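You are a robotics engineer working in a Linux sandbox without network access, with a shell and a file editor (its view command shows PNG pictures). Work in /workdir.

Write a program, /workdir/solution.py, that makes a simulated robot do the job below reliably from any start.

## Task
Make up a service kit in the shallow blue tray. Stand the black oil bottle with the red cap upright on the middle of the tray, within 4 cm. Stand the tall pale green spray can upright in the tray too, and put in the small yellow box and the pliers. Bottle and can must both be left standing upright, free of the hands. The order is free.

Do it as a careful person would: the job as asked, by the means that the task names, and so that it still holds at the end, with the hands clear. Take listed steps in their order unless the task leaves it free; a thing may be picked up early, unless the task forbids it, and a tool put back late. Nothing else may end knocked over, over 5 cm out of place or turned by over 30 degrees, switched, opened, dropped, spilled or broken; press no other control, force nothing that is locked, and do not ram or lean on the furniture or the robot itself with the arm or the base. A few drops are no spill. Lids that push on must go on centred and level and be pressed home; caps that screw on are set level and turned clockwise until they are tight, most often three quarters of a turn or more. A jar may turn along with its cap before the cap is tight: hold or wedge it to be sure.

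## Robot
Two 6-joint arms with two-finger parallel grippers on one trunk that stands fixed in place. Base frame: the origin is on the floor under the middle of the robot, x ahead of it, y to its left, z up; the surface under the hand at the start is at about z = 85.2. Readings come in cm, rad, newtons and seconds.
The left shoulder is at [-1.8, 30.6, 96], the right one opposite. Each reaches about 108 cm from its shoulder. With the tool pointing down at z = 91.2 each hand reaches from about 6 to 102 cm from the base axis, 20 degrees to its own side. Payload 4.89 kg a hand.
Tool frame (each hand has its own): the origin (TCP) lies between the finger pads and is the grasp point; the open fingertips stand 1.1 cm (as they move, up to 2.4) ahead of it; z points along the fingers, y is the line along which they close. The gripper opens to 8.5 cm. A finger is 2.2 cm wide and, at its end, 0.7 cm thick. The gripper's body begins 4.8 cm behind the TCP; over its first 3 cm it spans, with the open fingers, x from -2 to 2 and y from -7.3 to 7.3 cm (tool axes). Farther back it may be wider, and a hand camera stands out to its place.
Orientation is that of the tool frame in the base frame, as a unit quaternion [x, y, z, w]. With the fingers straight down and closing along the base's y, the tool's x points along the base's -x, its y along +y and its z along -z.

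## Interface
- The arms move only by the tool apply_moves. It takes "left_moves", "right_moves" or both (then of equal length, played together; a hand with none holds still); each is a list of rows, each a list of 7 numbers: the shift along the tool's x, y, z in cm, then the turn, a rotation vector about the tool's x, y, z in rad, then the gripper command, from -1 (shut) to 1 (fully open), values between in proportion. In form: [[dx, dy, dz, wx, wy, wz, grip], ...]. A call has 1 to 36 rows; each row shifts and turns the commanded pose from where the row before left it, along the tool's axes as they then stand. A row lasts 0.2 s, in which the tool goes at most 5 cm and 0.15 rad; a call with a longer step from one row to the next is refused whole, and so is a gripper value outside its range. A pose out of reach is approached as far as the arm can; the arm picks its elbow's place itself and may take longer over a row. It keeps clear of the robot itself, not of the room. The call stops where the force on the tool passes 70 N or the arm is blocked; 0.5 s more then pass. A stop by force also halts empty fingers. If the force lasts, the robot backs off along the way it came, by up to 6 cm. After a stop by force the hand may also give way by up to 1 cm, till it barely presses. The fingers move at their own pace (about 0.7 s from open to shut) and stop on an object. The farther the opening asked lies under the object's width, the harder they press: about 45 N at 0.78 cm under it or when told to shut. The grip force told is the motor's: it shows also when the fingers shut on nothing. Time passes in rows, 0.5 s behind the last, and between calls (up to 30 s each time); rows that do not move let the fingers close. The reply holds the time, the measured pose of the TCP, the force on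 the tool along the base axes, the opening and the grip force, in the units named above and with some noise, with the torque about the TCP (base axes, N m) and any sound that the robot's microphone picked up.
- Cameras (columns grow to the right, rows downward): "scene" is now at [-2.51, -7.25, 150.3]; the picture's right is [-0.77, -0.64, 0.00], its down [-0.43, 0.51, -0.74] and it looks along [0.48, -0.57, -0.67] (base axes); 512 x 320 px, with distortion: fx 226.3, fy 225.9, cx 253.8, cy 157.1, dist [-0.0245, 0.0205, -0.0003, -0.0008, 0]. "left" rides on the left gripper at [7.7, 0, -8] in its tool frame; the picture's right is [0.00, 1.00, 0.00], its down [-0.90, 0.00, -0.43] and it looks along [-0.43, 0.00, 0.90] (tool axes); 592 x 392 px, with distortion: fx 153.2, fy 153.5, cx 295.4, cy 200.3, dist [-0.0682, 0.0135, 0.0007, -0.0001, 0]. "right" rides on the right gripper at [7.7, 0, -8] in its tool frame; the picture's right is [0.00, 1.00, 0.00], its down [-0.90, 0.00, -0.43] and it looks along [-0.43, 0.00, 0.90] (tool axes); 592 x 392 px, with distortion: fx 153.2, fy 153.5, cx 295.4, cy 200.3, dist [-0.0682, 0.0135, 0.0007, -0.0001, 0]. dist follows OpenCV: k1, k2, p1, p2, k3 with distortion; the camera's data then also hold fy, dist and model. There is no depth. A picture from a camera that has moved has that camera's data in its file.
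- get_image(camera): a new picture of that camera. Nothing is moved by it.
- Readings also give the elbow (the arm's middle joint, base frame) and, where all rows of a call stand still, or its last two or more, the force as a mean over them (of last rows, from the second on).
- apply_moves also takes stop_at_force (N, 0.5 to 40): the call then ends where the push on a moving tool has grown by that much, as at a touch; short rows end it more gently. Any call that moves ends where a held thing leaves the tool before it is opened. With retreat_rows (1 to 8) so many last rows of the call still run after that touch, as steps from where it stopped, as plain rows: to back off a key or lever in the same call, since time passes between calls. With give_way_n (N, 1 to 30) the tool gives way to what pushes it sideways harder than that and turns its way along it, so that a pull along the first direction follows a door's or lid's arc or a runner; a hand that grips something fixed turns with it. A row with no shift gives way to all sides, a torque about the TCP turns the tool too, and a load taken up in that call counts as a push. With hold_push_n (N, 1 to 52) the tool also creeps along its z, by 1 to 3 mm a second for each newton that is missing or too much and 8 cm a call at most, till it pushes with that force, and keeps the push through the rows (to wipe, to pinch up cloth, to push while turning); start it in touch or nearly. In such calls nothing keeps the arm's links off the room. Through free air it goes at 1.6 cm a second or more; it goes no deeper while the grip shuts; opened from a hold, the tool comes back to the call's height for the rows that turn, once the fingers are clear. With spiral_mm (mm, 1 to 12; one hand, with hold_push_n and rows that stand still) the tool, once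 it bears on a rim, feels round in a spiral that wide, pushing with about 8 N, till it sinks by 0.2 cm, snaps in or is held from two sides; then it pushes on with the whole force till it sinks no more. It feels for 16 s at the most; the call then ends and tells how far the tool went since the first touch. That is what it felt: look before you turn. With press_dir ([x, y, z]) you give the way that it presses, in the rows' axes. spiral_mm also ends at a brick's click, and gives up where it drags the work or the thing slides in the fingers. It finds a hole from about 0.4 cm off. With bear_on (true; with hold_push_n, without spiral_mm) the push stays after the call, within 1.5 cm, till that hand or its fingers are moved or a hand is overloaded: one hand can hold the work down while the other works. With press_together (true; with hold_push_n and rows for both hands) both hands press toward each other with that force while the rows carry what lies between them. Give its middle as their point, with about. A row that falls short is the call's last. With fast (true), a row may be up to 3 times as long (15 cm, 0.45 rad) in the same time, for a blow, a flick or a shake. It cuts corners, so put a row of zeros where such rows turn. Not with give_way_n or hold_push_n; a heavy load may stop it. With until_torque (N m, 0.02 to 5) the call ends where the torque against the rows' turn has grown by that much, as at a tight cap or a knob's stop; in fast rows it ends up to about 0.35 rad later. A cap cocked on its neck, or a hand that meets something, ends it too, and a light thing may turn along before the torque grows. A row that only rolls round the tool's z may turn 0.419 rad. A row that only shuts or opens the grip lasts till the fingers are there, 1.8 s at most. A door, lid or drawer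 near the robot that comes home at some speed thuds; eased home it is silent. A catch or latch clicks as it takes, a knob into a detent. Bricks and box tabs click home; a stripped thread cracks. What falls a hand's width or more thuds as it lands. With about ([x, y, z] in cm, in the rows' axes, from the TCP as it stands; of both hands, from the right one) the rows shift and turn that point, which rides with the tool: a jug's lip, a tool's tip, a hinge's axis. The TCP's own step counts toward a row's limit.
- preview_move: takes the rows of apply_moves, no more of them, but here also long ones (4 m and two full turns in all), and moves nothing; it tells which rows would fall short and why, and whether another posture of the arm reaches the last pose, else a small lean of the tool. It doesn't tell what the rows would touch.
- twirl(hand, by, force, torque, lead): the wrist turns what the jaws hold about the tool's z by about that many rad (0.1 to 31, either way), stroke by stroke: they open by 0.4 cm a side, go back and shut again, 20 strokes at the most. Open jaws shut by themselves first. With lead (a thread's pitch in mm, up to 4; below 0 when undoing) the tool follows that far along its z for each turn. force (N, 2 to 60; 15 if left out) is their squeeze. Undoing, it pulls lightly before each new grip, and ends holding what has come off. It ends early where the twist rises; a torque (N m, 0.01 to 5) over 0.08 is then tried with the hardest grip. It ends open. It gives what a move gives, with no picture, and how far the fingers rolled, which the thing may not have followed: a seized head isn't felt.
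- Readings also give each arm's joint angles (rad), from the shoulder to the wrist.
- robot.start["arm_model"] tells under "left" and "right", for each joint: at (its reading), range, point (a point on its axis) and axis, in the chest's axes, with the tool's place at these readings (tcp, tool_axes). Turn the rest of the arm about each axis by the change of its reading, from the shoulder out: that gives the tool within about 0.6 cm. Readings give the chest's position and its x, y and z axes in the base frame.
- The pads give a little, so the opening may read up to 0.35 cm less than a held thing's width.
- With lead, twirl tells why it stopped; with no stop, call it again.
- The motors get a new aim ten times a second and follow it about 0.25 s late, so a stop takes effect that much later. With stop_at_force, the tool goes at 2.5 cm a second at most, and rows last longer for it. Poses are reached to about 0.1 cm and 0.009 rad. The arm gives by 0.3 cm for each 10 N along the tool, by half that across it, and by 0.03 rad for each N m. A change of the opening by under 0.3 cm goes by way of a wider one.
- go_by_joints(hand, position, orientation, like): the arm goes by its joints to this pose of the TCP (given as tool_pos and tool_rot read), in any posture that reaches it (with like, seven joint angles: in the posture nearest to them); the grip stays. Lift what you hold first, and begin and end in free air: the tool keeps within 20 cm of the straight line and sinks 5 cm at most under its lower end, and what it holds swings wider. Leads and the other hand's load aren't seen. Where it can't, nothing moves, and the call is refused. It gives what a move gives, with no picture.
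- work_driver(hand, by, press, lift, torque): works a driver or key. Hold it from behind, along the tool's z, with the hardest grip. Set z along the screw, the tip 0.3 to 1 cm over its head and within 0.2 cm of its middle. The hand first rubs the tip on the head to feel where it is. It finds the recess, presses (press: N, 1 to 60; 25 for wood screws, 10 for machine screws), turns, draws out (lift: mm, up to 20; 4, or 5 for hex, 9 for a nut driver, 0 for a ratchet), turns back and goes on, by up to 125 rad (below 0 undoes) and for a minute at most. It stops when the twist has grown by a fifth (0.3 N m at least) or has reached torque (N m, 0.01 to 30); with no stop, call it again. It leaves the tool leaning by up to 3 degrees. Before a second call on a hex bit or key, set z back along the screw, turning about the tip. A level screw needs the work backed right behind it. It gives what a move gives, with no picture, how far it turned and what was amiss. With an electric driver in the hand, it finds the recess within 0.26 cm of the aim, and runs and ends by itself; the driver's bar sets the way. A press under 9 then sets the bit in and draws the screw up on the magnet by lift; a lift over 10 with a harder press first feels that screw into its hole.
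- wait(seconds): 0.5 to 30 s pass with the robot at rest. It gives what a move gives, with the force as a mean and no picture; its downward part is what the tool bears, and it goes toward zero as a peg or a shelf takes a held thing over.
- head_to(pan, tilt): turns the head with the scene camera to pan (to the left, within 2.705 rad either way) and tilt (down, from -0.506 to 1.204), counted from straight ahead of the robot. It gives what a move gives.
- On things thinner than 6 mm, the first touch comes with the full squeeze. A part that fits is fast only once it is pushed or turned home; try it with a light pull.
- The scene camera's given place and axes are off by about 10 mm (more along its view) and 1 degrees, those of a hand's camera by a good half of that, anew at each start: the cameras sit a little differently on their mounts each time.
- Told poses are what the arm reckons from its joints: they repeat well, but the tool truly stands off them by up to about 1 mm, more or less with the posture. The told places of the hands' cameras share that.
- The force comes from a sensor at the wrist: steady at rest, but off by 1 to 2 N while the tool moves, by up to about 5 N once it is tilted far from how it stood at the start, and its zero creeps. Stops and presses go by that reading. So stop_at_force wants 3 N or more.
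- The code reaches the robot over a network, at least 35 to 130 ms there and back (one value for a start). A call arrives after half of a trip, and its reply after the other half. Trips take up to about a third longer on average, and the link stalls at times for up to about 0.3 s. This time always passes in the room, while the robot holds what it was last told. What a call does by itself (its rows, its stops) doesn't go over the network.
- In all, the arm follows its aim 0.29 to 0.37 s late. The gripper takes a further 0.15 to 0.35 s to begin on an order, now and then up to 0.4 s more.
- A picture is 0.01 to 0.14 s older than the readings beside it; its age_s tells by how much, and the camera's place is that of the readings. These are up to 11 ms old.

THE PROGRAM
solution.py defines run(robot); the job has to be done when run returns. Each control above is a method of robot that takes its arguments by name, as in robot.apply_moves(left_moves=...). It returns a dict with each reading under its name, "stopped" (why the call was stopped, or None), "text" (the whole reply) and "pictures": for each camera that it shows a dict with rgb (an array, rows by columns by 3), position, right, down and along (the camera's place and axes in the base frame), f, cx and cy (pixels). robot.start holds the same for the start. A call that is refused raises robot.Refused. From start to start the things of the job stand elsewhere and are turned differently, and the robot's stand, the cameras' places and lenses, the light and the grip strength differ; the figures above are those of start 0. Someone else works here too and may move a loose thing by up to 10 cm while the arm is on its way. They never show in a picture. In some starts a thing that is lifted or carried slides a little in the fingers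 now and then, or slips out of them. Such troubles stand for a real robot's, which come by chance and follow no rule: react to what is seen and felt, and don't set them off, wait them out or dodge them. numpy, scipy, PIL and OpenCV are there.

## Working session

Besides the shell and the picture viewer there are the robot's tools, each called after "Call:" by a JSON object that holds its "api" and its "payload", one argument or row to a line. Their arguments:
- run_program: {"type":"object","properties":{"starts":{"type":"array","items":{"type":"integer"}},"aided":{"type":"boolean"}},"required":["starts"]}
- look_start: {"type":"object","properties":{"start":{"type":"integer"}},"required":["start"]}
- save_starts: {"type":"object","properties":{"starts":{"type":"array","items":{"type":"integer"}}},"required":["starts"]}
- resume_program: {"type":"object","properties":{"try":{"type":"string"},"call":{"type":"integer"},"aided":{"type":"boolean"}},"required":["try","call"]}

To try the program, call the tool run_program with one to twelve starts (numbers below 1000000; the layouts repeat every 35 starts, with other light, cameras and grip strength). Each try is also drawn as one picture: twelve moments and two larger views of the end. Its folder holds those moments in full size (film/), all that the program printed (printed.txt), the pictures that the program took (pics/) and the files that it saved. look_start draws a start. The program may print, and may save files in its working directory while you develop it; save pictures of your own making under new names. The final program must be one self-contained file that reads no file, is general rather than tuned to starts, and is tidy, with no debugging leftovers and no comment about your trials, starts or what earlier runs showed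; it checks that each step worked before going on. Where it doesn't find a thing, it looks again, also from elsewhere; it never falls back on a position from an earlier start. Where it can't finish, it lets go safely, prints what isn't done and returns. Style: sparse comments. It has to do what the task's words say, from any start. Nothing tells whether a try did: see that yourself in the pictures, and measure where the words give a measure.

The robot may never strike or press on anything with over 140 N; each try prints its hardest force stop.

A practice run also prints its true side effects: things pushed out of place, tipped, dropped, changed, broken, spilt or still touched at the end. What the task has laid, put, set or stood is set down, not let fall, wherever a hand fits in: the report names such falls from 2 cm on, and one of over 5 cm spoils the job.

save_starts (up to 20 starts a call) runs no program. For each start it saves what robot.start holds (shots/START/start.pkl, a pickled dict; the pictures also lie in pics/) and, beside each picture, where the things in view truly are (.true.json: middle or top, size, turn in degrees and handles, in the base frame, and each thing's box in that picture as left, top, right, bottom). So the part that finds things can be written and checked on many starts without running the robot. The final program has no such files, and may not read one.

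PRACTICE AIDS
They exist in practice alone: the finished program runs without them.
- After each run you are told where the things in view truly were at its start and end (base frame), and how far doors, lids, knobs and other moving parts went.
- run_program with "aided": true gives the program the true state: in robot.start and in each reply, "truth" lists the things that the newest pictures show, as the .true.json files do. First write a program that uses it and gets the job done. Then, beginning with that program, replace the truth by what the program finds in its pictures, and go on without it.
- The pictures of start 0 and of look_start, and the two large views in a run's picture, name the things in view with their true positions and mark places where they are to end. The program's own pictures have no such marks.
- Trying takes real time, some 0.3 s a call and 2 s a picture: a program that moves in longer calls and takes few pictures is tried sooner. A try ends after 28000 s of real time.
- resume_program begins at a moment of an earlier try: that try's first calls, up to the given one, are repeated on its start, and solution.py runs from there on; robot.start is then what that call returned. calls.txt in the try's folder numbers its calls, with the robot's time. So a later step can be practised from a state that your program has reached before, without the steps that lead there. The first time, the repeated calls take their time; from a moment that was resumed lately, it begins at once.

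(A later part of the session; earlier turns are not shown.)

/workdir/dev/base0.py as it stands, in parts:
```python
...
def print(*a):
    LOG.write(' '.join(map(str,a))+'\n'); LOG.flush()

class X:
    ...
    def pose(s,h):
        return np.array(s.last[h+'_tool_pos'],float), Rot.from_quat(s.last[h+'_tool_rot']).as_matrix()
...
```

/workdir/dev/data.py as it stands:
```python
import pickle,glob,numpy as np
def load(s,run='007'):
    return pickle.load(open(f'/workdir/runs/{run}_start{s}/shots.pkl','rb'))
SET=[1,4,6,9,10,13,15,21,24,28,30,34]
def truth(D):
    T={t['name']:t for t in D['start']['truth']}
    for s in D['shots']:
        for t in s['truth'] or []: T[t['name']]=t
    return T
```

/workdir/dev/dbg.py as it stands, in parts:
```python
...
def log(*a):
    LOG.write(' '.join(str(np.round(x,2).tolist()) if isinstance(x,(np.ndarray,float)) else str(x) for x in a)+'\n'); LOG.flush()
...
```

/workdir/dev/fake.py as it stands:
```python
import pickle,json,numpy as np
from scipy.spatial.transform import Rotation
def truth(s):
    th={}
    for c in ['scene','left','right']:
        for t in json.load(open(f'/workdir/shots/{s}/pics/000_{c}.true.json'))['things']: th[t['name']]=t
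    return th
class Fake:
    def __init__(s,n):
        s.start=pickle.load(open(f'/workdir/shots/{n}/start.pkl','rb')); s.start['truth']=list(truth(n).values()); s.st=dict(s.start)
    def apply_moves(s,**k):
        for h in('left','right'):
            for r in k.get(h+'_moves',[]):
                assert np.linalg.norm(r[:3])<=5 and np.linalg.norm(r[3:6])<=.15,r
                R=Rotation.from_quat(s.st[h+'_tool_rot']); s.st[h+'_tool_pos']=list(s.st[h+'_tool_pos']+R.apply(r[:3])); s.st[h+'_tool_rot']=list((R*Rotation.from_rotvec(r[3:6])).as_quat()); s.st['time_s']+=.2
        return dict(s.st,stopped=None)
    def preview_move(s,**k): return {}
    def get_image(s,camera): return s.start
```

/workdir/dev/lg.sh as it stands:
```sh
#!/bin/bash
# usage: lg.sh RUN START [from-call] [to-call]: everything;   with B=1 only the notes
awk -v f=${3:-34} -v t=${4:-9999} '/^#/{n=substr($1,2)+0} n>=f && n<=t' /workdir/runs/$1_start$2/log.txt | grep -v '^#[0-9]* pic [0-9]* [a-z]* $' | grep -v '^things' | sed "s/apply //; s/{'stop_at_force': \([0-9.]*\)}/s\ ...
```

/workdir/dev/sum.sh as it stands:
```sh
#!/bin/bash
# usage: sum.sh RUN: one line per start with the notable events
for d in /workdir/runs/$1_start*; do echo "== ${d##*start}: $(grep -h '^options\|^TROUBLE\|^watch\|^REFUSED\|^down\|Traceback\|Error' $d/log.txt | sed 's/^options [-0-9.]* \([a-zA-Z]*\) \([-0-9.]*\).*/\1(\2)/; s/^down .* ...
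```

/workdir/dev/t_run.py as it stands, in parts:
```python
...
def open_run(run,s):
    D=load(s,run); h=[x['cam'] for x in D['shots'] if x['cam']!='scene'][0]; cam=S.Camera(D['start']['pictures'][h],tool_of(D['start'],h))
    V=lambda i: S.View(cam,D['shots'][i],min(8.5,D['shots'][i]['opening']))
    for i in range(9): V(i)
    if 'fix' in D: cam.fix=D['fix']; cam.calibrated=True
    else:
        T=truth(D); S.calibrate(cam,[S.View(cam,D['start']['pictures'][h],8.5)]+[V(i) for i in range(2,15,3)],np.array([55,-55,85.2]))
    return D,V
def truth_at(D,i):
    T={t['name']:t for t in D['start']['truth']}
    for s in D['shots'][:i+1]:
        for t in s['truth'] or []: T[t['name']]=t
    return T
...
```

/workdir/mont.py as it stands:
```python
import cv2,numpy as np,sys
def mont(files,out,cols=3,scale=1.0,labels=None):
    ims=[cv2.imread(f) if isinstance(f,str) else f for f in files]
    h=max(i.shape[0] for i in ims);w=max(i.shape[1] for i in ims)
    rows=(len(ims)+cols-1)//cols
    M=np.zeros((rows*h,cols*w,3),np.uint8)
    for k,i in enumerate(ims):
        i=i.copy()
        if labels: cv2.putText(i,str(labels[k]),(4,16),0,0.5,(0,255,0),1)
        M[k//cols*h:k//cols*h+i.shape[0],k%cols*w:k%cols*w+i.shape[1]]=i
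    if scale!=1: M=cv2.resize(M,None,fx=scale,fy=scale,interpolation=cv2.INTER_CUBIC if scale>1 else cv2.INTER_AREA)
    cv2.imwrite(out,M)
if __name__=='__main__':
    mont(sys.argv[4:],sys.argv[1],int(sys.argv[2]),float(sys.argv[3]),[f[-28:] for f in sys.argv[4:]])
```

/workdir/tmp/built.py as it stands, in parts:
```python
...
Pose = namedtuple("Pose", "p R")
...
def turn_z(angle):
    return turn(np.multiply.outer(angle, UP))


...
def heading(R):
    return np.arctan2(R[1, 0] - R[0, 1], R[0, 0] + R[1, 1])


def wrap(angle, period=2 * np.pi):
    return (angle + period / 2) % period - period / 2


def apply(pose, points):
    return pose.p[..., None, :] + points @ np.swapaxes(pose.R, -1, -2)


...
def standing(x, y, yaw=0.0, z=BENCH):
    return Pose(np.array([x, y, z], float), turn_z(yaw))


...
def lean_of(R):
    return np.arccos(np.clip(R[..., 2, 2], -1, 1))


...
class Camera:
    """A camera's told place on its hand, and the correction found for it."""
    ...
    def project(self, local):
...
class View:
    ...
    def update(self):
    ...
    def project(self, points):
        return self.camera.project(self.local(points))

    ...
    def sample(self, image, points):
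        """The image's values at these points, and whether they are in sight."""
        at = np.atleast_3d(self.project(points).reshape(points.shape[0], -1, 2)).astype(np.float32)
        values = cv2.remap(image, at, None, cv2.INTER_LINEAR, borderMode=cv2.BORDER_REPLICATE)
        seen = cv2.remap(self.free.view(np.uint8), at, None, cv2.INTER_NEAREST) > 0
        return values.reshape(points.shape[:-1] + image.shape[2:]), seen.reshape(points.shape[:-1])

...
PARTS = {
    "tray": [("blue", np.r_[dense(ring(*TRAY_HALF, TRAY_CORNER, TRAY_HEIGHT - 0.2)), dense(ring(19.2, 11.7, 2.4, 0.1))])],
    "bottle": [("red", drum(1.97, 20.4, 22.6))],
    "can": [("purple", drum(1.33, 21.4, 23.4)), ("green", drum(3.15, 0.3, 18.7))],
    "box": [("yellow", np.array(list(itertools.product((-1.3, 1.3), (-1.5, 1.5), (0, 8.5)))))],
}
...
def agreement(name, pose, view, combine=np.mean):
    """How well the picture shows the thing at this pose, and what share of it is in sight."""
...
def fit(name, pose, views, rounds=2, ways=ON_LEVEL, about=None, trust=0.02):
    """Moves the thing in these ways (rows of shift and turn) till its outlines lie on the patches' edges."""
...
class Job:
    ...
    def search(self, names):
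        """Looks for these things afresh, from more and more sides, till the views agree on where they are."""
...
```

```bash
cd /workdir && dev/sum.sh 024 && dev/lg.sh 024 127 125 150
```

```text
== 105: pliers(0.54) d0.01 box(1.1) d0.01 can(1.1) d-0.0 bottle(1.1) d0.02 
== 106: pliers(1.16) d-0.01 box(0.86) d-0.02 can(1.1) d0.03 bottle(1.1) d0.06 
== 109: pliers(1.01) d-0.04 box(1.1) d-0.02 w:tray:0.29>0.49 can(1.1) d-0.33 bottle(1.1) d0.04 
== 113: pliers(0.92) d8.82 d-0.29 box(1.07) [no way to take hold of the box] box(1.07) [the box isn't where it was] box(1.07) [the box isn't where it was] can(1.1) d-0.09 bottle(1.1) d0.33 box(1.07) d-0.09 
== 115: pliers(2.15) d9.59 d-0.05 box(0.46) d-0.0 can(0.1) d0.02 bottle(1.1) d0.4 
== 117: pliers(0.32) d-0.02 box(1.1) d-0.03 can(1.1) d-0.0 bottle(1.1) d0.04 None() 
== 121: pliers(1.25) d-0.03 box(1.1) d-0.0 can(1.1) d-0.28 bottle(1.1) [the bottle slipped out] bottle(1.1) d0.14 
== 122: pliers(0.93) d0.03 box(0.72) d-0.02 can(0.66) d0.01 bottle(1.1) d0.06 
== 124: pliers(1.13) d-0.03 box(1.1) d0.02 can(1.1) d-0.01 bottle(1.1) d-0.0 
== 125: pliers(1.2) w:tray:0.28>0.0 w:box:0.35>0.54 w:box:0.48>0.71 d0.04 box(0.82) d-0.02 can(1.1) d0.01 bottle(1.1) d0.02 
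== 127: pliers(1.1) d0.01 box(1.1) d0.28 can(1.1) d0.29 bottle(1.1) [the bottle slipped out] None() None() [no place to look from] [no place to look from] [no place to look from] [no place to look from] [no place to look from] [no place to look from] [no place to look from] [no place to look from] [no place to look from] [no place to look from] [no place to look from] [no place to look from] [no place to look from] [no place to look from] 
== 128: pliers(0.98) [the pliers slipped out] pliers(0.86) d0.02 box(1.1) d0.01 can(1.1) d0.01 bottle(1.01) [the bottle slipped out] bottle(0.54) d0.03 
#125 t=190.8 r 8  p [32.08,-66.81,114.26] o 6.43 F [0.9,0.0,-3.3] q1 -0.63  
#126 pic 51 right SLID can [-0.0,-0.1,-2.6]; SLID button [-0.0,-0.1,-2.5]
slide can 0 0.0 0.95 0.95
#127 t=192.6 r 5  p [32.03,-66.75,107.17] o 6.43 F [0.7,-0.3,-3.3] q1 -0.63  
#128 pic 52 right SLID can [0.0,-0.1,-2.6]; SLID button [0.0,-0.2,-2.5]
slide can 0 0.0 0.96 0.96
#129 t=195.8 r 27 s4 p [32.06,-66.69,105.0] o 6.43 F [0.7,-0.8,-2.5] q1 -0.62 TOUCH13 
down [0.01,0.04,0.29]
#130 t=197.5 r 3  p [32.05,-66.69,105.0] o 8.51 F [0.58,-0.02,0.27] q1 -0.62  
#131 t=199.5 r 7  p [33.34,-61.09,109.09] o 8.51 F [0.5,-0.2,0.1] q1 -0.43  
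#132 pic 53 right can [31.9,-67.0,96.1] -50.0; button [31.9,-67.0,108.0] 
options 0.0 bottle 1.1 [0.48,0.14,-0.87]
#134 t=205.1 r 21  p [46.69,-31.85,113.16] o 7.23 F [-1.1,-0.7,-0.2] q1 -0.24  
#135 t=205.9 r 1  p [46.69,-31.84,112.59] o 7.23 F [-0.9,-1.1,1.2] q1 -0.24  
refit bottle 0.91 [-0.01,0.08,0.0] 0.0
#137 t=206.9 r 1  p [46.68,-31.84,112.59] o 7.23 F [-0.7,-0.7,0.8] q1 -0.24  
#138 t=209.1 r 6 s6 p [48.38,-31.21,109.43] o 7.23 F [-1.4,-0.8,0.3] q1 -0.21  
refit bottle 0.91 [0.0,0.0,0.0] 0.0
#140 t=211.4 r 6 s6 p [49.99,-30.77,106.56] o 7.23 F [-1.1,-1.3,1.5] q1 -0.17  
refit bottle 0.8 [0.0,0.0,0.0] 0.0
#142 t=213.5 r 3  p [50.01,-30.89,106.82] o 3.87 F [-0.9,-2.17,4.34] q1 -0.18  
grip bottle 3.87 30.5
#144 t=215.4 r 5  p [49.99,-30.72,107.51] o 3.87 F [-0.7,-0.7,-6.0] q1 -0.17  
slide bottle 0 0.0 0.89 0.89
carry 1.1 [33.84,-53.17,107.22] 4.8
heights [0.7,2.2,3.7,5.2,5.2,5.2,5.2,5.2,5.2,5.2,5.2,5.2,5.2,5.2,5.2,5.2,5.2,5.2,3.7,2.2,2.9,2.9,2.9]
#147 t=217.0 r 4  p [50.01,-30.8,112.02] o 3.87 F [0.0,-0.4,-6.5] q1 -0.17  
slide bottle 0 0.0 0.91 0.91
#149 t=220.3 r 12  p [42.14,-41.7,112.1] o 0.0 F [-0.8,-1.0,0.8] q1 -0.25 stopped in row 12 (right hand): the held thing left the tool; the commanded pose is now the measured one ['heard: thud']
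#150 t=222.3 r 3  p [42.13,-41.7,112.1] o 6.21 F [-0.87,-0.72,1.02] q1 -0.25  
```

View /workdir/runs/024_start127/film.png

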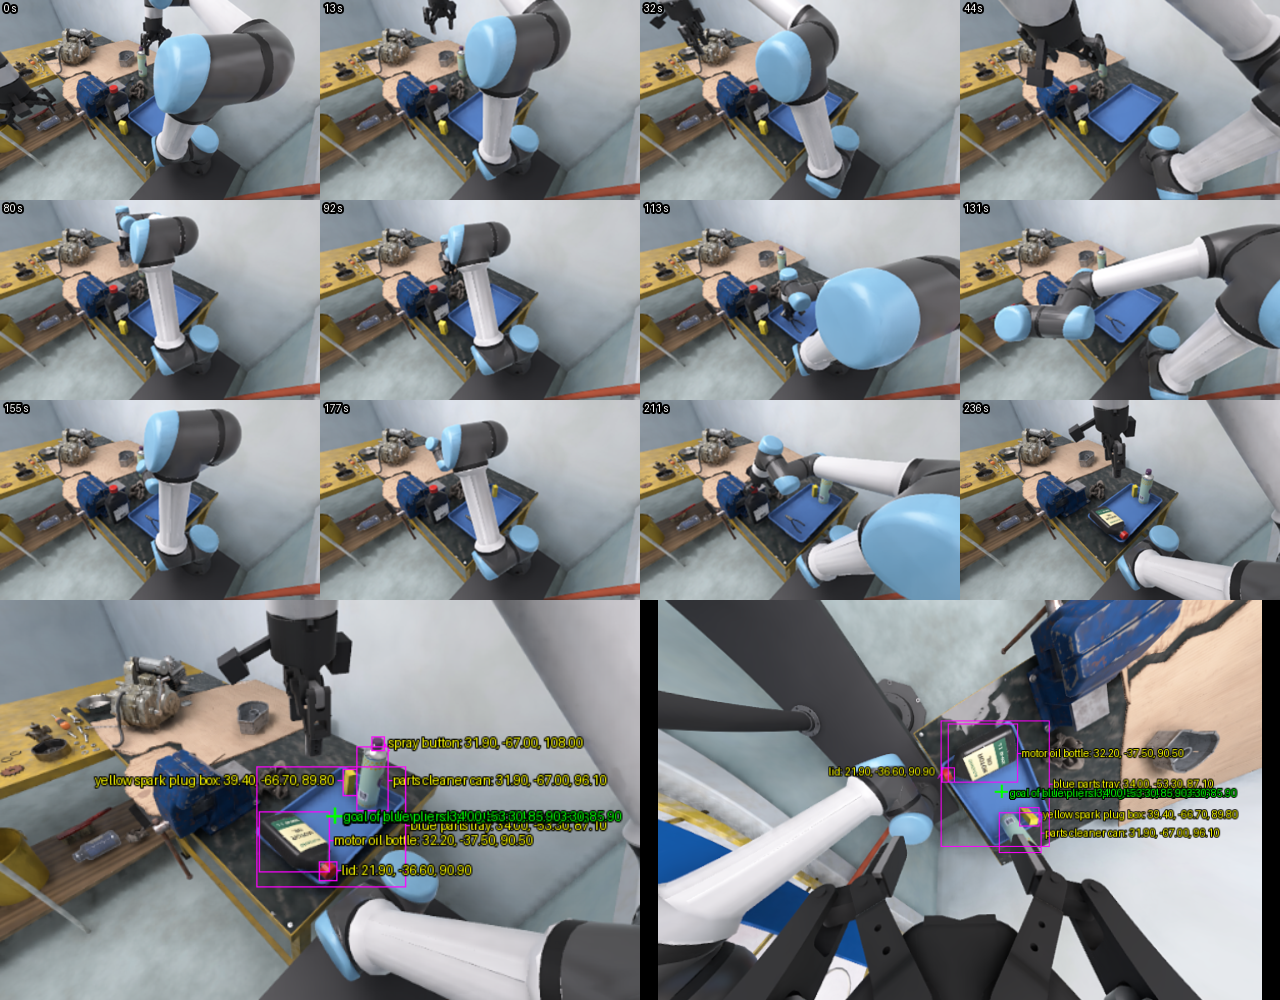

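```bash
cd /workdir && echo 127; dev/lg.sh 024 127 150 170; grep '^things' runs/024_start127/log.txt | tail -17 | head -4; echo 113;  B=1 dev/lg.sh 024 113 70 125; echo 117; grep '^things' runs/024_start117/log.txt | tail -4;  B=1 dev/lg.sh 024 117 150 175
```

```text
127
#150 t=222.3 r 3  p [42.13,-41.7,112.1] o 6.21 F [-0.87,-0.72,1.02] q1 -0.25  
#151 t=224.3 r 7  p [39.22,-39.72,118.18] o 6.21 F [-1.3,-0.6,0.1] q1 -0.19  
TROUBLE the bottle slipped out
#153 t=226.3 r 6  p [42.57,-39.37,124.27] o 8.51 F [-0.3,-0.2,0.4] q1 -0.25  
#154 pic 60 right bottle [32.2,-37.5,90.5] 84.0; lid [21.9,-36.6,90.9] 84.0
#156 t=231.1 r 19  p [62.85,-58.86,129.72] o 8.51 F [-0.3,0.5,0.5] q1 -0.51  
options 5.0 None None None
#159 t=232.3 r 1  p [62.71,-56.55,129.7] o 8.51 F [-0.5,0.1,0.7] q1 -0.48  
#162 t=236.0 r 14  p [24.66,-32.16,129.48] o 8.51 F [0.0,-0.6,-0.4] q1 -0.13  
TROUBLE no place to look from
things {'tray': [33.94, -53.24, 85.2, 1.61, 0.0], 'bottle': [42.26, -41.65, 85.6, 0.0, 0.0], 'can': [31.99, -66.83, 85.6, -0.48, 0.0], 'box': [39.48, -66.53, 85.6, 1.09, 0.0], 'pliers': [36.47, -41.63, 85.6, 0.04, 0.0]}
things {'tray': [33.94, -53.24, 85.2, 1.61, 0.0], 'bottle': [42.2, -39.21, 88.1, -1.69, 1.57], 'can': [31.99, -66.83, 85.6, -0.48, 0.0], 'box': [39.48, -66.53, 85.6, 1.09, 0.0], 'pliers': [36.47, -41.63, 85.6, 0.04, 0.0]}
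things {'tray': [33.94, -53.24, 85.2, 1.61, 0.0], 'bottle': [0.03, -36.14, 88.1, 1.52, 1.57], 'can': [31.99, -66.83, 85.6, -0.48, 0.0], 'box': [39.48, -66.53, 85.6, 1.09, 0.0], 'pliers': [36.47, -41.63, 85.6, 0.04, 0.0]}
things {'tray': [33.94, -53.24, 85.2, 1.61, 0.0], 'bottle': [0.03, -36.14, 88.1, 1.52, 1.57], 'can': [31.99, -66.83, 85.6, -0.48, 0.0], 'box': [39.48, -66.53, 85.6, 1.09, 0.0], 'pliers': [36.47, -41.63, 85.6, 0.04, 0.0]}
113
#72 pic 28 right SLID pliers [-1.8,-0.6,-2.5]
#74 pic 29 right SLID pliers [-1.7,-0.5,-2.4]
#75 pic 30 right SLID pliers [-1.8,-0.6,-2.4]
down [0.05,-0.01,-0.29]
#80 pic 31 right pliers [34.9,-43.4,86.1] 71.0; handle [33.8,-41.4,86.1] 
options 0.0 box 1.07 [0.19,-0.17,-0.97]
refit box 0.91 [0.15,-0.12,0.0] 0.32
refit box 0.88 [0.03,-0.01,0.0] -0.32
refit box 0.91 [-0.02,0.01,0.0] 0.32
TROUBLE no way to take hold of the box
options 0.0 box 1.07 [0.24,-0.1,-0.97]
refit box 0.87 [0.02,-0.0,0.0] -0.32
refit box 0.26 [-0.32,-0.22,0.0] 0.11
TROUBLE the box isn't where it was
options 0.0 box 1.07 [0.25,0.05,-0.97]
refit box 0.79 [-0.24,0.36,0.0] 0.65
refit box 0.2 [-0.23,0.02,0.0] 0.11
options 0.0 can 1.1 [-0.8,-0.51,-0.31]
117
things {'tray': [34.12, -48.33, 85.2, 1.61, 0.0], 'bottle': [50.07, -26.03, 85.2, 1.54, 0.0], 'box': [28.52, -33.55, 85.6, 1.61, 0.0], 'can': [39.6, -60.12, 85.6, 0.3, 0.0], 'pliers': [30.68, -38.26, 85.6, -2.84, 0.0]}
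things {'tray': [34.12, -48.33, 85.2, 1.61, 0.0], 'bottle': [34.12, -48.33, 85.6, 2.4, 0.0], 'box': [28.52, -33.55, 85.6, 1.61, 0.0], 'can': [39.6, -60.12, 85.6, 0.3, 0.0], 'pliers': [30.68, -38.26, 85.6, -2.84, 0.0]}
things {'tray': [33.83, -48.29, 85.2, 1.6, 0.0], 'bottle': [34.42, -48.01, 85.6, 2.39, 0.0], 'box': [29.32, -33.29, 87.05, -2.05, 1.57], 'can': [39.6, -60.06, 85.6, -0.38, 0.0], 'pliers': [30.83, -38.3, 85.6, -2.87, 0.0]}
things {'tray': [34.04, -48.13, 85.2, 1.61, 0.0], 'bottle': [34.37, -48.07, 85.6, 2.46, 0.0], 'box': [28.38, -33.62, 85.6, 1.88, 0.0], 'can': [39.69, -60.11, 85.6, -0.58, 0.0], 'pliers': [30.89, -38.3, 85.6, -2.85, 0.0]}
#150 pic 59 right bottle [34.4,-48.2,96.7] 141.0; lid [34.4,-48.2,107.1] 141.0
options 5.0 None None None
```

```bash
cd /workdir && for s in 121 128; do echo $s; grep -B7 -A8 'left the tool' runs/024_start$s/log.txt | grep -v '^things' | cut -c1-170; done
```

```text
121
#145 pic 58 right 
slide bottle 0 0.0 0.99 0.99
carry 1.09 [31.42, -62.18, 106.93] 4.8
heights [1.0, 2.2, 2.2, 2.2, 2.2, 2.2, 3.7, 5.2, 5.2, 5.2, 5.2, 5.2, 5.2, 5.2, 5.2, 5.2, 5.2, 5.2, 4.2, 4.2, 4.2, 4.2, 2.9, 2.9, 2.9]
#147 t=234.9 apply r 1  p [46.92, -27.39, 108.75] o 3.96 F [-0.4, 0.5, -6.4] q1 0.15  
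#148 pic 59 right 
slide bottle 0 0.0 0.99 0.99
#149 t=237.5 apply r 8  p [41.57, -39.39, 111.71] o 0.0 F [0.0, 0.4, 0.2] q1 -0.16 stopped in row 8 (right hand): the held thing left the tool; the commanded pose is now 
#150 t=239.5 apply r 3  p [41.57, -39.37, 111.71] o 6.19 F [-0.06, 0.41, 0.13] q1 -0.16  
#151 t=241.6 apply r 7  p [42.72, -38.07, 118.5] o 6.24 F [-0.1, 0.3, 0.5] q1 -0.12  
TROUBLE the bottle slipped out
#153 t=244.0 apply r 7  p [39.15, -32.79, 129.55] o 8.52 F [0.3, 0.1, 0.0] q1 -0.14  
#154 pic 60 right bottle [44.5, -32.8, 96.3] 58.0; lid [44.5, -32.8, 106.7] 58.0
#156 t=247.0 apply r 10  p [68.56, -38.51, 123.42] o 8.52 F [-0.4, 0.3, 0.7] q1 -0.16  
#157 pic 61 right 
128
grip pliers 1.88 30.4
#52 t=99.2 apply r 5  p [73.88, -58.77, 88.61] o 1.88 F [0.1, 0.1, -2.1] q1 -0.44  
#53 pic 20 right 
carry 0.69 [36.49, -43.2, 88.09] 19.5
heights [0.9, 2.8, 4.7, 6.6, 8.5, 10.4, 12.3, 14.2, 16.1, 18.0, 19.9, 19.9, 19.9, 19.9, 19.9, 19.9, 19.9, 19.9, 19.9, 19.9, 19.9, 19.9, 19.9, 19.9, 19.9, 19.9, 19.9, 19.9
#55 t=103.8 apply r 6  p [73.85, -58.83, 98.14] o 1.88 F [0.0, 0.4, -2.8] q1 -0.44  
#56 pic 21 right 
#57 t=106.4 apply r 6  p [73.83, -58.71, 107.59] o 0.0 F [0.0, 0.2, -0.2] q1 -0.44 stopped in row 6 (right hand): the held thing left the tool; the commanded pose is now 
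#58 t=108.3 apply r 3  p [73.83, -58.71, 107.59] o 3.8 F [0.11, 0.18, -0.21] q1 -0.44  
#59 t=110.5 apply r 7  p [73.79, -58.69, 114.53] o 3.8 F [0.0, 0.2, -0.8] q1 -0.44  
TROUBLE the pliers slipped out
#61 t=113.5 apply r 10  p [63.71, -56.41, 130.7] o 8.51 F [-0.2, 0.0, 0.0] q1 -0.47  
#62 pic 22 right pliers [72.5, -54.5, 85.7] -172.0
#64 t=118.4 apply r 19  p [71.23, -69.42, 123.42] o 8.51 F [-0.2, -0.1, -0.2] q1 -0.6  
#65 pic 23 right handle [71.2, -56.5, 85.7] 
--
grip bottle 3.91 30.2
#163 pic 62 right 
#164 t=265.6 apply r 5  p [49.83, -30.96, 107.54] o 3.91 F [-0.2, 0.1, -6.6] q1 -0.04  
#165 pic 63 right 
slide bottle 0 0.0 1.0 1.0
carry 1.1 [33.84, -53.39, 107.18] 4.8
heights [0.8, 2.2, 3.7, 5.2, 5.2, 5.2, 5.2, 5.2, 5.2, 5.2, 5.2, 5.2, 5.2, 5.2, 5.2, 5.2, 5.2, 5.2, 5.2, 5.2, 3.7, 2.9, 2.9, 2.9]
#167 t=268.1 apply r 4  p [49.88, -30.99, 111.99] o 0.0 F [0.1, 0.0, -0.2] q1 -0.04 stopped in row 4 (right hand): the held thing left the tool; the commanded pose is now
#168 t=270.3 apply r 3  p [49.88, -30.99, 111.99] o 6.19 F [-0.07, 0.05, -0.39] q1 -0.04  
#169 t=272.4 apply r 7  p [53.32, -30.99, 118.1] o 6.19 F [-0.5, -0.5, -0.8] q1 -0.04  
TROUBLE the bottle slipped out
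#171 t=274.8 apply r 7  p [57.79, -30.9, 129.18] o 8.47 F [-0.1, 0.0, -0.6] q1 -0.04  
#172 pic 64 right bottle [50.2, -31.3, 96.3] 90.0; lid [50.2, -31.3, 106.7] 90.0
#174 t=278.1 apply r 11  p [64.58, -64.84, 129.01] o 8.47 F [-0.6, 0.3, 0.0] q1 -0.62  
#175 pic 65 right 
```

```bash
cd /workdir && cat dev/t_show.py; dev/lg.sh 024 113 80 112 | cut -c1-120; sed -n '/^TRAY_HALF/,$p' src/b_arm.py
```

```text
from t_run import *
run,s=sys.argv[1],int(sys.argv[2]); ids=list(map(int,sys.argv[3:]))
D,V=open_run(run,s); ims=[]; print('fix',np.round(D['fix'],3))
for i in ids:
    v=V(abs(i)); sh=D['shots'][abs(i)]; P={n:S.Pose(*p) for n,p in sh['things'].items()}
    im=overlay(v,P,masks=i<0); cv2.putText(im,str(i),(5,20),0,.7,(0,255,255),2); ims.append(im)
while len(ims)%2: ims.append(ims[0]*0)
cv2.imwrite('/workdir/v/m.png',np.vstack([np.hstack(ims[k:k+2]) for k in range(0,len(ims),2)]))
#80 pic 31 right pliers [34.9,-43.4,86.1] 71.0; handle [33.8,-41.4,86.1] 
options 0.0 box 1.07 [0.19,-0.17,-0.97]
#82 t=147.7 r 26  p [35.83,-25.33,113.24] o 6.44 F [0.0,0.1,0.2] q1 0.26  
#84 t=150.2 r 6  p [35.87,-25.25,105.62] o 6.44 F [1.4,0.1,0.5] q1 0.27  
#86 t=152.2 r 6  p [35.92,-25.18,98.13] o 6.44 F [1.5,0.6,0.2] q1 0.27  
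refit box 0.91 [0.15,-0.12,0.0] 0.32
#89 t=155.4 r 5  p [35.6,-25.86,98.14] o 6.44 F [0.9,0.9,0.3] q1 0.21  
refit box 0.88 [0.03,-0.01,0.0] -0.32
#92 t=159.2 r 5  p [36.05,-25.3,98.18] o 6.44 F [1.3,0.4,-0.3] q1 0.26  
refit box 0.91 [-0.02,0.01,0.0] 0.32
TROUBLE no way to take hold of the box
options 0.0 box 1.07 [0.24,-0.1,-0.97]
#95 t=167.2 r 5  p [35.7,-25.83,98.17] o 6.44 F [0.9,1.2,-0.2] q1 0.21  
refit box 0.87 [0.02,-0.0,0.0] -0.32
#98 t=175.6 r 26  p [34.79,-24.29,98.71] o 6.44 F [0.6,-0.3,0.0] q1 0.49  
#99 t=176.5 r 1  p [34.79,-24.29,97.43] o 6.44 F [1.3,0.6,0.1] q1 0.49  
refit box 0.26 [-0.32,-0.22,0.0] 0.11
TROUBLE the box isn't where it was
#102 t=180.5 r 14  p [30.85,-16.48,128.83] o 8.51 F [1.8,0.5,-0.3] q1 0.47  
#105 t=183.9 r 11  p [49.95,-44.71,132.57] o 8.51 F [0.4,0.7,-0.3] q1 -0.5  
options 0.0 box 1.07 [0.25,0.05,-0.97]
#108 t=192.5 r 13  p [35.95,-27.11,113.25] o 6.44 F [1.2,-0.2,-0.3] q1 0.01  
#110 t=194.7 r 6  p [35.96,-27.23,105.66] o 6.44 F [0.7,-0.1,0.0] q1 0.0  
#112 t=197.0 r 6  p [35.96,-27.25,98.17] o 6.44 F [1.3,0.5,-0.1] q1 0.0  
TRAY_HALF, TRAY_HEIGHT, TRAY_CORNER = (20.0, 12.5), 3.8, 2.8


def outline_distance(x, y, half_x, half_y, corner):
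    dx, dy = np.abs(x) - half_x + corner, np.abs(y) - half_y + corner
    return np.hypot(np.maximum(dx, 0), np.maximum(dy, 0)) + np.minimum(np.maximum(dx, dy), 0) - corner


def prism_distance(across, upward):
    return np.hypot(np.maximum(across, 0), np.maximum(upward, 0)) + np.minimum(np.maximum(across, upward), 0)


def distance_to(name, pose, points):
    x, y, z = np.moveaxis((points - pose.p) @ pose.R, -1, 0)
    if name == "tray":
        return prism_distance(np.abs(outline_distance(x, y, *TRAY_HALF, TRAY_CORNER) + 0.9) - 0.9, z - TRAY_HEIGHT)
    return np.min([prism_distance(outline_distance(x - mid, y, hx, hy, corner), np.maximum(low - z, z - high))
                   for mid, hx, hy, corner, low, high in BLOCKS[name]], 0)
```

```bash
cd /workdir/dev && grep -n 'pic 3[2-9]\|pic 4[0-5]\|^refit box' ../runs/024_start113/log.txt | cut -c1-80 | head -30; python t_show.py 024 113 34 -34 35 -35 38 -38; sed -n '1,/^TRAY_HALF/p' ../src/b_arm.py | sed -n '/^def finger_reach\|^FINGER_BALLS/,$p'
```

```text
88:#83 pic 32 right 
90:#85 pic 33 right 
92:#87 pic 34 right 
93:refit box 0.91 [0.15, -0.12, 0.0] 0.32
95:#90 pic 35 right 
96:refit box 0.88 [0.03, -0.01, 0.0] -0.32
98:#93 pic 36 right 
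99:refit box 0.91 [-0.02, 0.01, 0.0] 0.32
104:#96 pic 37 right 
105:refit box 0.87 [0.02, -0.0, 0.0] -0.32
108:#100 pic 38 right 
109:refit box 0.26 [-0.32, -0.22, 0.0] 0.11
113:#103 pic 39 right 
115:#106 pic 40 right 
118:#109 pic 41 right 
120:#111 pic 42 right 
122:#113 pic 43 right 
123:refit box 0.79 [-0.24, 0.36, 0.0] 0.65
126:#117 pic 44 right 
127:refit box 0.2 [-0.23, 0.02, 0.0] 0.11
131:#120 pic 45 right 
219:refit box 0.89 [-0.52, 0.54, 0.0] -0.08
223:refit box 0.91 [0.0, 0.0, 0.0] 0.0
226:refit box 0.93 [0.0, 0.0, 0.0] 0.0
fix [-0.511 -0.245  0.402  0.004  0.006 -0.001]
def finger_reach(opening):
    return np.sqrt(5.7 ** 2 - (opening / 2 - 0.6) ** 2) - 3.3


FINGER_BALLS = 12


def hand_balls(opening, camera):
    """Rows of x, y, z, radius in the tool frame; the pads come first."""
    half, tip = opening / 2, finger_reach(opening)
    balls = [(x, s * (half + 0.5), tip - back, 0.62) for back in (0.62, 1.7, 2.8) for s in (-1, 1) for x in (-0.5, 0.5)]
    for s in (-1, 1):
        knuckle, top = np.array([s * (half + 2.1), tip - 5.3]), np.array([s * 6.1, -6.2 - 0.27 * opening])
        balls += [(0, s * (half + 0.9), tip - 4.3, 1.3), (0, *knuckle, 1.4), (0, *(knuckle + top) / 2, 1.4), (0, *top, 1.5)]
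        balls += [(x, s * y, z, r) for x in (-0.8, 0.8) for y, z, r in ((1.1, -6.05, 1.25), (0.6 * half + 0.9, tip - 6.4, 1.2))]
    balls += [(0, 0, -11.6, 4.4), (0, 0, -15.5, 4.5), (0, 0, -19.5, 4.5), (0, 2, -9, 2.4), (0, -2, -9, 2.4), (-4, 0, -10.3, 2.4)]
    balls += [(*(camera + [0.5, 0, -1.1]), 2.1), (*(camera * [0.6, 0.6, 1] + [0, 0, -2.6]), 1.4)]
    return np.array(balls, float)


# ---------------------------------------------------------------- the things' shapes

def ring(half_x, half_y, corner, z, n=24):
    a = (np.arange(n) + 0.5) * 2 * np.pi / n
    return np.c_[np.sign(np.cos(a)) * (half_x - corner) + corner * np.cos(a),
                 np.sign(np.sin(a)) * (half_y - corner) + corner * np.sin(a), np.full(n, z)]


def drum(radius, low, high):
    return np.concatenate([ring(radius, radius, radius, z) for z in (low, high)])


# blocks: middle x, half length, half width, corner radius, bottom, top
BLOCKS = {
    "bottle": [(0, 5.9, 2.95, 1.2, 0, 16.2), (0, 4.6, 2.6, 1.5, 16, 17.9), (0, 3.0, 2.0, 1.5, 17.5, 19.4), (0, 2, 2, 2, 19, 22.6)],
    "can": [(0, 3.3, 3.3, 3.3, 0, 19.2), (0, 2.5, 2.5, 2.5, 19, 20.6), (0, 1.5, 1.5, 1.5, 20, 23.7)],
    "box": [(0, 1.3, 1.5, 0, 0, 8.5)],
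    "pliers": [(-6.3, 4.2, 3.1, 1.0, 0, 1.2), (1.1, 3.4, 1.1, 1.0, 0, 1.2)],
}
BALLS = {
    "bottle": [(x, 0, z, 3.0) for x in (-3, 0, 3) for z in (3, 6.5, 10, 13.5)] + [(0, 0, 17, 2.8), (0, 0, 21, 2)]
    + [(x, y, 0.8, 0.8) for x in (-5, 0, 5) for y in (-2.1, 2.1)],
    "can": [(0, 0, z, 3.3) for z in (3.3, 6.5, 9.7, 12.9, 16.1)] + [(0, 0, 21.7, 2)]
    + [(*p, 0.8) for p in ring(2.5, 2.5, 2.5, 0.8, 8)],
    "box": [(0, 0, z, 1.8) for z in (1.8, 4.2, 6.8)] + [(x, y, 0.5, 0.5) for x in (-0.9, 0.9) for y in (-1.1, 1.1)],
    "pliers": [(x, y, 0.6, 0.6) for x, y in ((-9.9, 3), (-8.3, 3), (-6.6, 2.7), (-4.8, 2.1), (-8.4, -1.9), (-6.3, -1.8), (-4, -1.7),
                                             (-2.3, 0), (0, 0.5), (0, -0.5), (2, 0), (3.9, 0))],
}
BALLS = {name: np.array(rows, float) for name, rows in BALLS.items()}
TRAY_HALF, TRAY_HEIGHT, TRAY_CORNER = (20.0, 12.5), 3.8, 2.8
```

View /workdir/v/m.png

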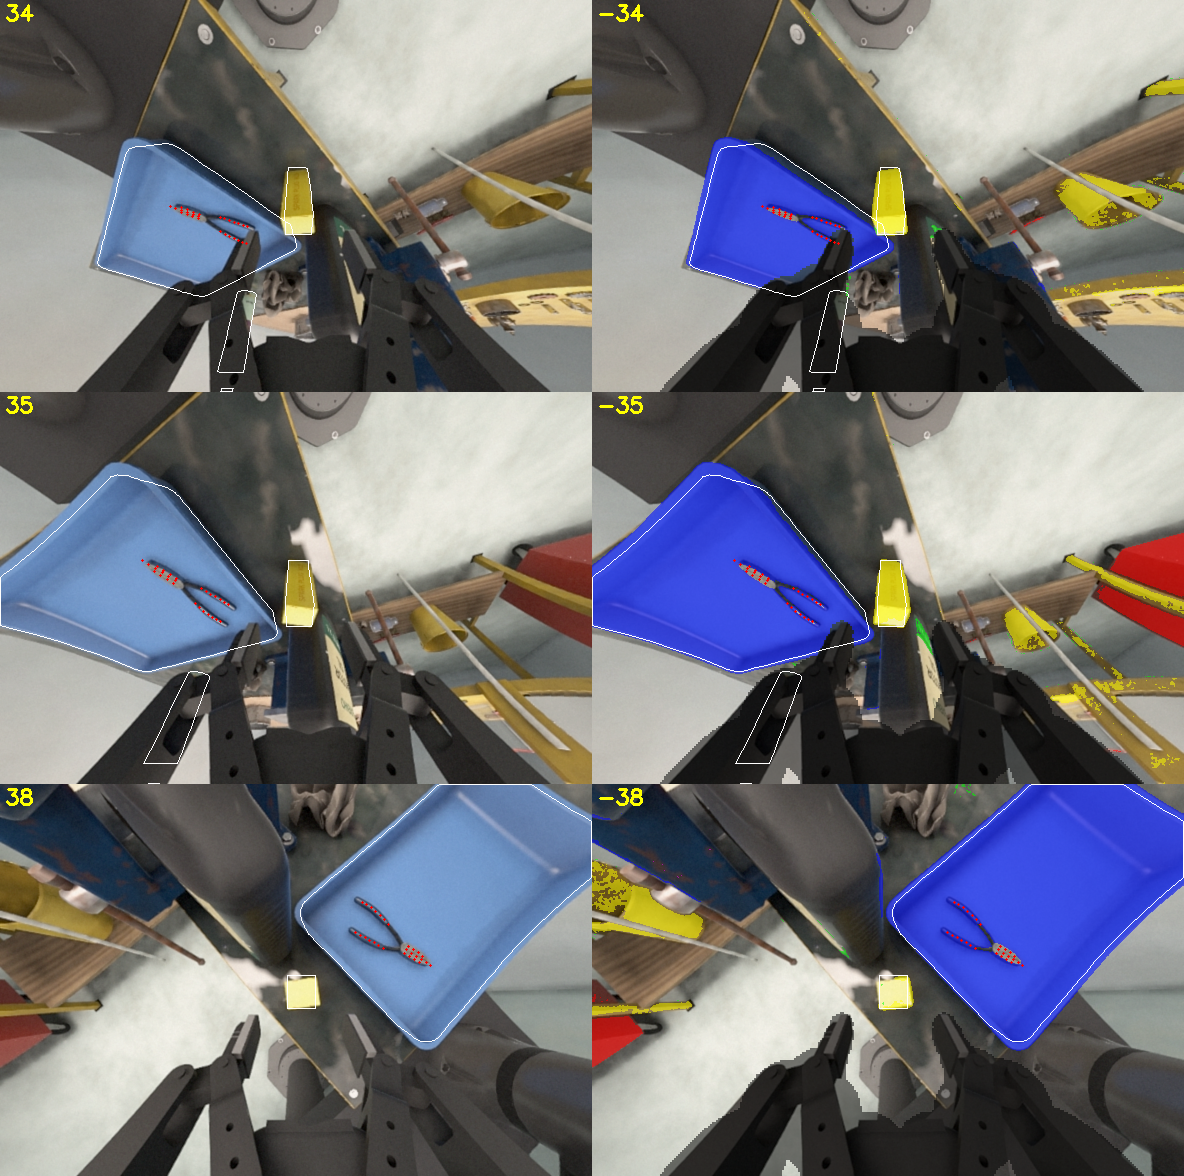

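```bash
cd /workdir/dev && cat t_refit.py; cat > /tmp/px.py <<'EOF'
from t_run import *
D,V=open_run('024',113)
for i in (38,44,34):
    v=V(i); P=S.Pose(*D['shots'][i]['things']['box']); u=np.int32(v.project(S.apply(P,np.array([[0,0,8.5]])))[0]); print(i,v.rgb[u[1]-6:u[1]+7:6,u[0]-6:u[0]+7:6].reshape(-1,3).tolist(), np.round(v.logs[u[1],u[0]]-v.logs[u[1],u[0],2],2), np.median(v.camera.gains,0))
v=V(35); print(v.rgb[715-392,348],v.rgb[700-392,343],v.rgb[520-392,308])
EOF
PYTHONPATH=. python /tmp/px.py; ls ../runs | cut -c1-3 | sort | uniq -c | tr '\n' ' '; du -sh ../runs; df -h /workdir | tail -1
```

```text
from t_run import *
import glob,re
name=sys.argv[1]; key=dict(can='parts cleaner can',bottle='lid',box='yellow spark plug box')[name]
for d in sorted(glob.glob('/workdir/runs/022_start*')):
    run,s=re.search(r'(\d+)_start(\d+)',d).groups(); L=open(d+'/log.txt').read().split('\n'); pic=None; D=None
    for l in L:
        m=re.match(r'#\d+ pic (\d+)',l)
        if m: pic=int(m[1])
        if l.startswith('refit '+name):
            sh=eval(re.search(r'\[.*\]',l)[0])
            if np.linalg.norm(sh)<.6: continue
            if D is None: D,V=open_run(run,int(s))
            v=V(pic); old=S.Pose(*D['shots'][pic]['things'][name]); t=np.array(truth_at(D,pic)[key]['centre']); new=S.shifted(old,np.array(sh))
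            print(run,s,pic,'err old %.1f new %.1f'%(np.linalg.norm((old.p-t)[:2]),np.linalg.norm((new.p-t)[:2])),'score old %.2f/%.2f new %.2f/%.2f'%(S.agreement(name,old,v,max)[0],S.agreement(name,old,v)[0],S.agreement(name,new,v,max)[0],S.agreement(name,new,v)[0]),'dist %.1f'%np.linalg.norm((v.tool.p-t)[:2]))
      1 003       1 004       3 005       1 006      12 007       8 008       2 009       2 010       1 011       1 012       4 013       4 014       4 015       6 016       2 017       1 018       3 019       4 020       8 021       8 022       1 023      12 024 4.8G	../runs
/dev/vda        252G  6.7G   75G   9% /Traceback (most recent call last):
  File "/tmp/px.py", line 1, in <module>
    from t_run import *
  File "/workdir/dev/t_run.py", line 1, in <module>
    from t_find import *
  File "/workdir/dev/t_find.py", line 1, in <module>
    from lib import *
  File "/workdir/dev/lib.py", line 7, in <module>
    import built as S
  File "/workdir/tmp/built.py", line 11, in <module>
    import cv2
ModuleNotFoundError: No module named 'cv2'
```

```bash
cd /workdir/dev && cp /tmp/px.py t_px.py && python t_px.py; cat lib.py | head -20
```

```text
38 [[245, 240, 159], [245, 237, 155], [247, 240, 154], [247, 240, 159], [244, 238, 154], [247, 240, 154], [245, 240, 156], [247, 241, 153], [247, 241, 150]] [0.31 0.35 0.  ] [0.9403766 0.9993537 1.0729699]
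44 [[231, 226, 148], [234, 228, 148], [232, 225, 142], [233, 225, 147], [234, 228, 146], [233, 227, 145], [234, 228, 147], [235, 229, 143], [232, 227, 140]] [0.32 0.35 0.  ] [0.9403766 0.9993537 1.0729699]
34 [[238, 226, 114], [238, 227, 112], [235, 224, 110], [235, 229, 126], [235, 227, 122], [234, 228, 127], [233, 227, 133], [235, 229, 133], [236, 230, 135]] [0.5  0.52 0.  ] [0.9403766 0.9993537 1.0729699]
[217 198 150] [180 170 126] [166 157 147]
import sys,types,glob,os
sys.path[:0]=['/workdir','/workdir/dev']
def build(skip=()):
    return ''.join(open(f).read() for f in sorted(glob.glob('/workdir/src/[a-z]_*.py')) if os.path.basename(f)[0] not in skip)
open('/workdir/tmp/built.py','w').write(build())
sys.path.insert(0,'/workdir/tmp')
import built as S
from data import *
import numpy as np,cv2,time,pickle
from mont import mont
from scipy.spatial.transform import Rotation
def tool_of(d,h): return S.Pose(np.array(d[h+'_tool_pos'],float),Rotation.from_quat(d[h+'_tool_rot']).as_matrix())
def views_of(D,fix=None):
    h=D['shots'][0]['cam']; cam=S.Camera(D['start']['pictures'][h],tool_of(D['start'],h))
    [S.View(cam,p,8.5) for p in D['shots'][:5]]
    if fix is not None: cam.fix=fix; cam.calibrated=True
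    V=[S.View(cam,p,8.5) for p in [D['start']['pictures'][h]]+D['shots']]
    T=truth(D); mid=np.mean([T[n]['centre'] for n in('motor oil bottle','parts cleaner can','parts cleaner can','blue parts tray')],0)
    return cam,V,T,mid
def dots(view,box,s,pts,gam=.7):
```

```bash
cd /workdir/dev && cat > t_yellow.py <<'EOF'
from t_run import *
import glob,re
rows=[]; lab=[]; close=[]
for d in sorted(glob.glob('/workdir/runs/02[124]_start*')+glob.glob('/workdir/runs/016_start*')):
    run,s=re.search(r'(\d+)_start(\d+)',d).groups()
    try: D,V=open_run(run,int(s))
    except Exception as e: print(d,e); continue
    pics=[]; pic=None
    for l in open(d+'/log.txt'):
        m=re.match(r'#\d+ pic (\d+)',l)
        if m: pic=int(m[1])
        if l.startswith('refit box'): pics.append(pic)
    for i in sorted(set(pics+list(range(2,15,3)))):
        if D['shots'][i]['cam']=='scene': continue
        v=V(i); T=truth_at(D,i)
        if 'yellow spark plug box' not in T: continue
        t=T['yellow spark plug box']
        if t['centre'][2]<89: continue
        P=S.standing(*t['centre'][:2],np.radians(t['yaw']),t['centre'][2]-4.25)
        l,seen=v.sample(v.logs,S.apply(P,np.array([[0,0,8.5]])))
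        if seen[0] and l[0,1]-l[0,2]>.08 and l[0,1]>4.5: rows.append((int(s),i,np.exp(l[0,1]),l[0,1]-l[0,2],l[0,0]-l[0,1]))
        if i in pics:
            sh=D['shots'][i]; close.append(dict(tag='%s/%s/%d'%(run,s,i),pic={k:x for k,x in sh.items() if k!='truth'},cam=dict(fix=v.camera.fix,gains=v.camera.gains,mount=tuple(v.camera.mount)),true=tuple(P)))
        t=T.get('motor oil bottle')
        if t:
            P=S.standing(*t['centre'][:2],np.radians(t['yaw']),t['centre'][2]-11.1)
            for side in (1,-1):
                pts=S.apply(P,np.array([(x,side*2.7,z) for x in (-3,0,3) for z in (7,8.5,10)])); l,seen=v.sample(v.logs,pts)
                if seen.all() and (v.pose.p-pts[4])@P.R[:,1]*side>8:
                    k=l[:,1].argmax(); lab.append((int(s),i,np.exp(l[k,1]),l[k,1]-l[k,2],l[k,0]-l[k,1]))
pickle.dump(close,open('/workdir/tmp/close_box.pkl','wb'))
rows=np.array(rows); lab=np.array(lab); np.set_printoptions(suppress=True,precision=2,linewidth=150)
print(len(rows),len(close)); print(rows[np.argsort(rows[:,3])[:22]])
lab=lab[lab[:,2]>130]; print(len(lab)); print(lab[np.argsort(-lab[:,3])[:8]]); b=lab[lab[:,2]>195]; print(len(b)); print(b[np.argsort(-b[:,3])[:8]])
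EOF
time python t_yellow.py
```

```text
270 112
[[ 18.    14.    93.94   0.09   0.89]
 [ 30.    14.   252.39   0.11  -0.07]
 [ 30.    14.   256.71   0.11  -0.05]
 [ 15.    38.   209.87   0.13  -0.01]
 [124.     5.   270.52   0.16   0.  ]
 [124.     2.   270.54   0.16  -0.  ]
 [124.    11.   269.96   0.2   -0.  ]
 [105.     5.   263.81   0.25  -0.03]
 [113.     5.   218.7    0.27  -0.03]
 [105.     2.   262.89   0.28  -0.02]
 [113.    14.   220.15   0.29  -0.03]
 [125.    32.   119.59   0.3    0.07]
 [113.     2.   238.29   0.3   -0.03]
 [105.    14.   264.15   0.31  -0.03]
 [ 15.    37.   226.44   0.31  -0.02]
 [ 34.    14.   266.46   0.32  -0.05]
 [ 34.     2.   265.22   0.32  -0.05]
 [113.    11.   199.     0.33  -0.02]
 [ 34.     5.   236.74   0.34  -0.03]
 [124.    14.   268.9    0.35   0.  ]
 [113.    38.   249.9    0.36  -0.03]
 [113.    44.   235.91   0.36  -0.03]]
90
[[  2.    28.   246.03   0.86   0.06]
 [125.    31.   260.15   0.66   0.07]
 [  2.    36.   160.58   0.34   0.06]
 [105.     5.   146.44   0.26   0.06]
 [125.    32.   206.3    0.25   0.07]
 [124.    30.   218.85   0.25   0.04]
 [124.    31.   211.29   0.25   0.05]
 [ 13.     5.   181.24   0.25   0.04]]
21
[[  2.    28.   246.03   0.86   0.06]
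 [125.    31.   260.15   0.66   0.07]
 [125.    32.   206.3    0.25   0.07]
 [124.    30.   218.85   0.25   0.04]
 [124.    31.   211.29   0.25   0.05]
 [ 13.     5.   199.36   0.24   0.04]
 [125.    33.   199.55   0.24   0.07]
 [125.     5.   202.85   0.24   0.07]]
real	0m27.369s
user	0m25.165s
sys	0m1.898s
```

```bash
cd /workdir/dev && cat > t_closebox.py <<'EOF'
from t_run import *
import itertools
C=pickle.load(open('/workdir/tmp/close_box.pkl','rb')); cm=S.colour_masks
def pale(r,g,b):
    m=cm(r,g,b); m['yellow']=m['yellow']|((g-b>np.where(g>np.log(255),0.14,0.25))&(np.abs(r-g+0.02)<0.04)&(g>np.log(190))); return m
cams={}
for mask in (cm,pale):
  S.colour_masks=mask; VV=[]
  for o in C:
    k=o['tag'].rsplit('/',1)[0]
    if k not in cams: cams[k]=S.Camera(o['pic']); cams[k].__dict__.update(fix=o['cam']['fix'],gains=o['cam']['gains'],mount=S.Pose(*o['cam']['mount']),calibrated=True)
    VV.append(S.View(cams[k],o['pic'],min(8.5,o['pic']['opening'])))
  for model in ('rect','best','square'):
    hx,hy=(1.4,1.4) if model=='square' else (1.3,1.5)
    S.PARTS['box']=[('yellow',np.array(list(itertools.product((-hx,hx),(-hy,hy),(0,8.5)))))]; E=[]
    for o,v in zip(C,VV):
        old=S.Pose(*o['pic']['things']['box']); T=S.Pose(*o['true'])
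        if S.lean_of(old.R)>.5: continue
        ps=[S.fit('box',S.Pose(old.p,S.turn_z(a)@old.R),[v],rounds=3) for a in ((0,np.pi/2) if model=='best' else (0,))]
        p=max(ps,key=lambda p:S.agreement('box',p,v)[0])
        E.append((np.linalg.norm((p.p-T.p)[:2]),abs(np.degrees(S.wrap(S.heading(p.R)-S.heading(T.R),np.pi/2))),1-S.agreement('box',p,v)[0],abs(np.degrees(S.wrap(S.heading(old.R)-S.heading(T.R),np.pi/2)))))
    print(mask.__name__,model,len(E),np.percentile(E,[50,90,100],axis=0).T.round(2).tolist())
EOF
time python t_closebox.py
```

```text
colour_masks rect 112 [[0.18, 0.52, 2.64], [0.99, 7.73, 37.88], [0.07, 0.25, 0.81], [1.62, 7.79, 44.17]]
colour_masks best 112 [[0.16, 0.38, 2.64], [0.84, 3.55, 37.88], [0.06, 0.15, 0.74], [1.62, 7.79, 44.17]]
colour_masks square 112 [[0.18, 0.39, 0.99], [1.36, 4.31, 10.04], [0.1, 0.2, 0.75], [1.62, 7.79, 44.17]]
pale rect 112 [[0.18, 0.52, 2.64], [1.05, 7.8, 37.88], [0.07, 0.21, 0.33], [1.62, 7.79, 44.17]]
pale best 112 [[0.16, 0.39, 2.64], [0.8, 3.27, 37.88], [0.06, 0.12, 0.33], [1.62, 7.79, 44.17]]
pale square 112 [[0.18, 0.39, 0.99], [1.32, 3.84, 10.04], [0.1, 0.16, 0.41], [1.62, 7.79, 44.17]]
real	0m31.278s
user	0m30.341s
sys	0m1.788s
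```

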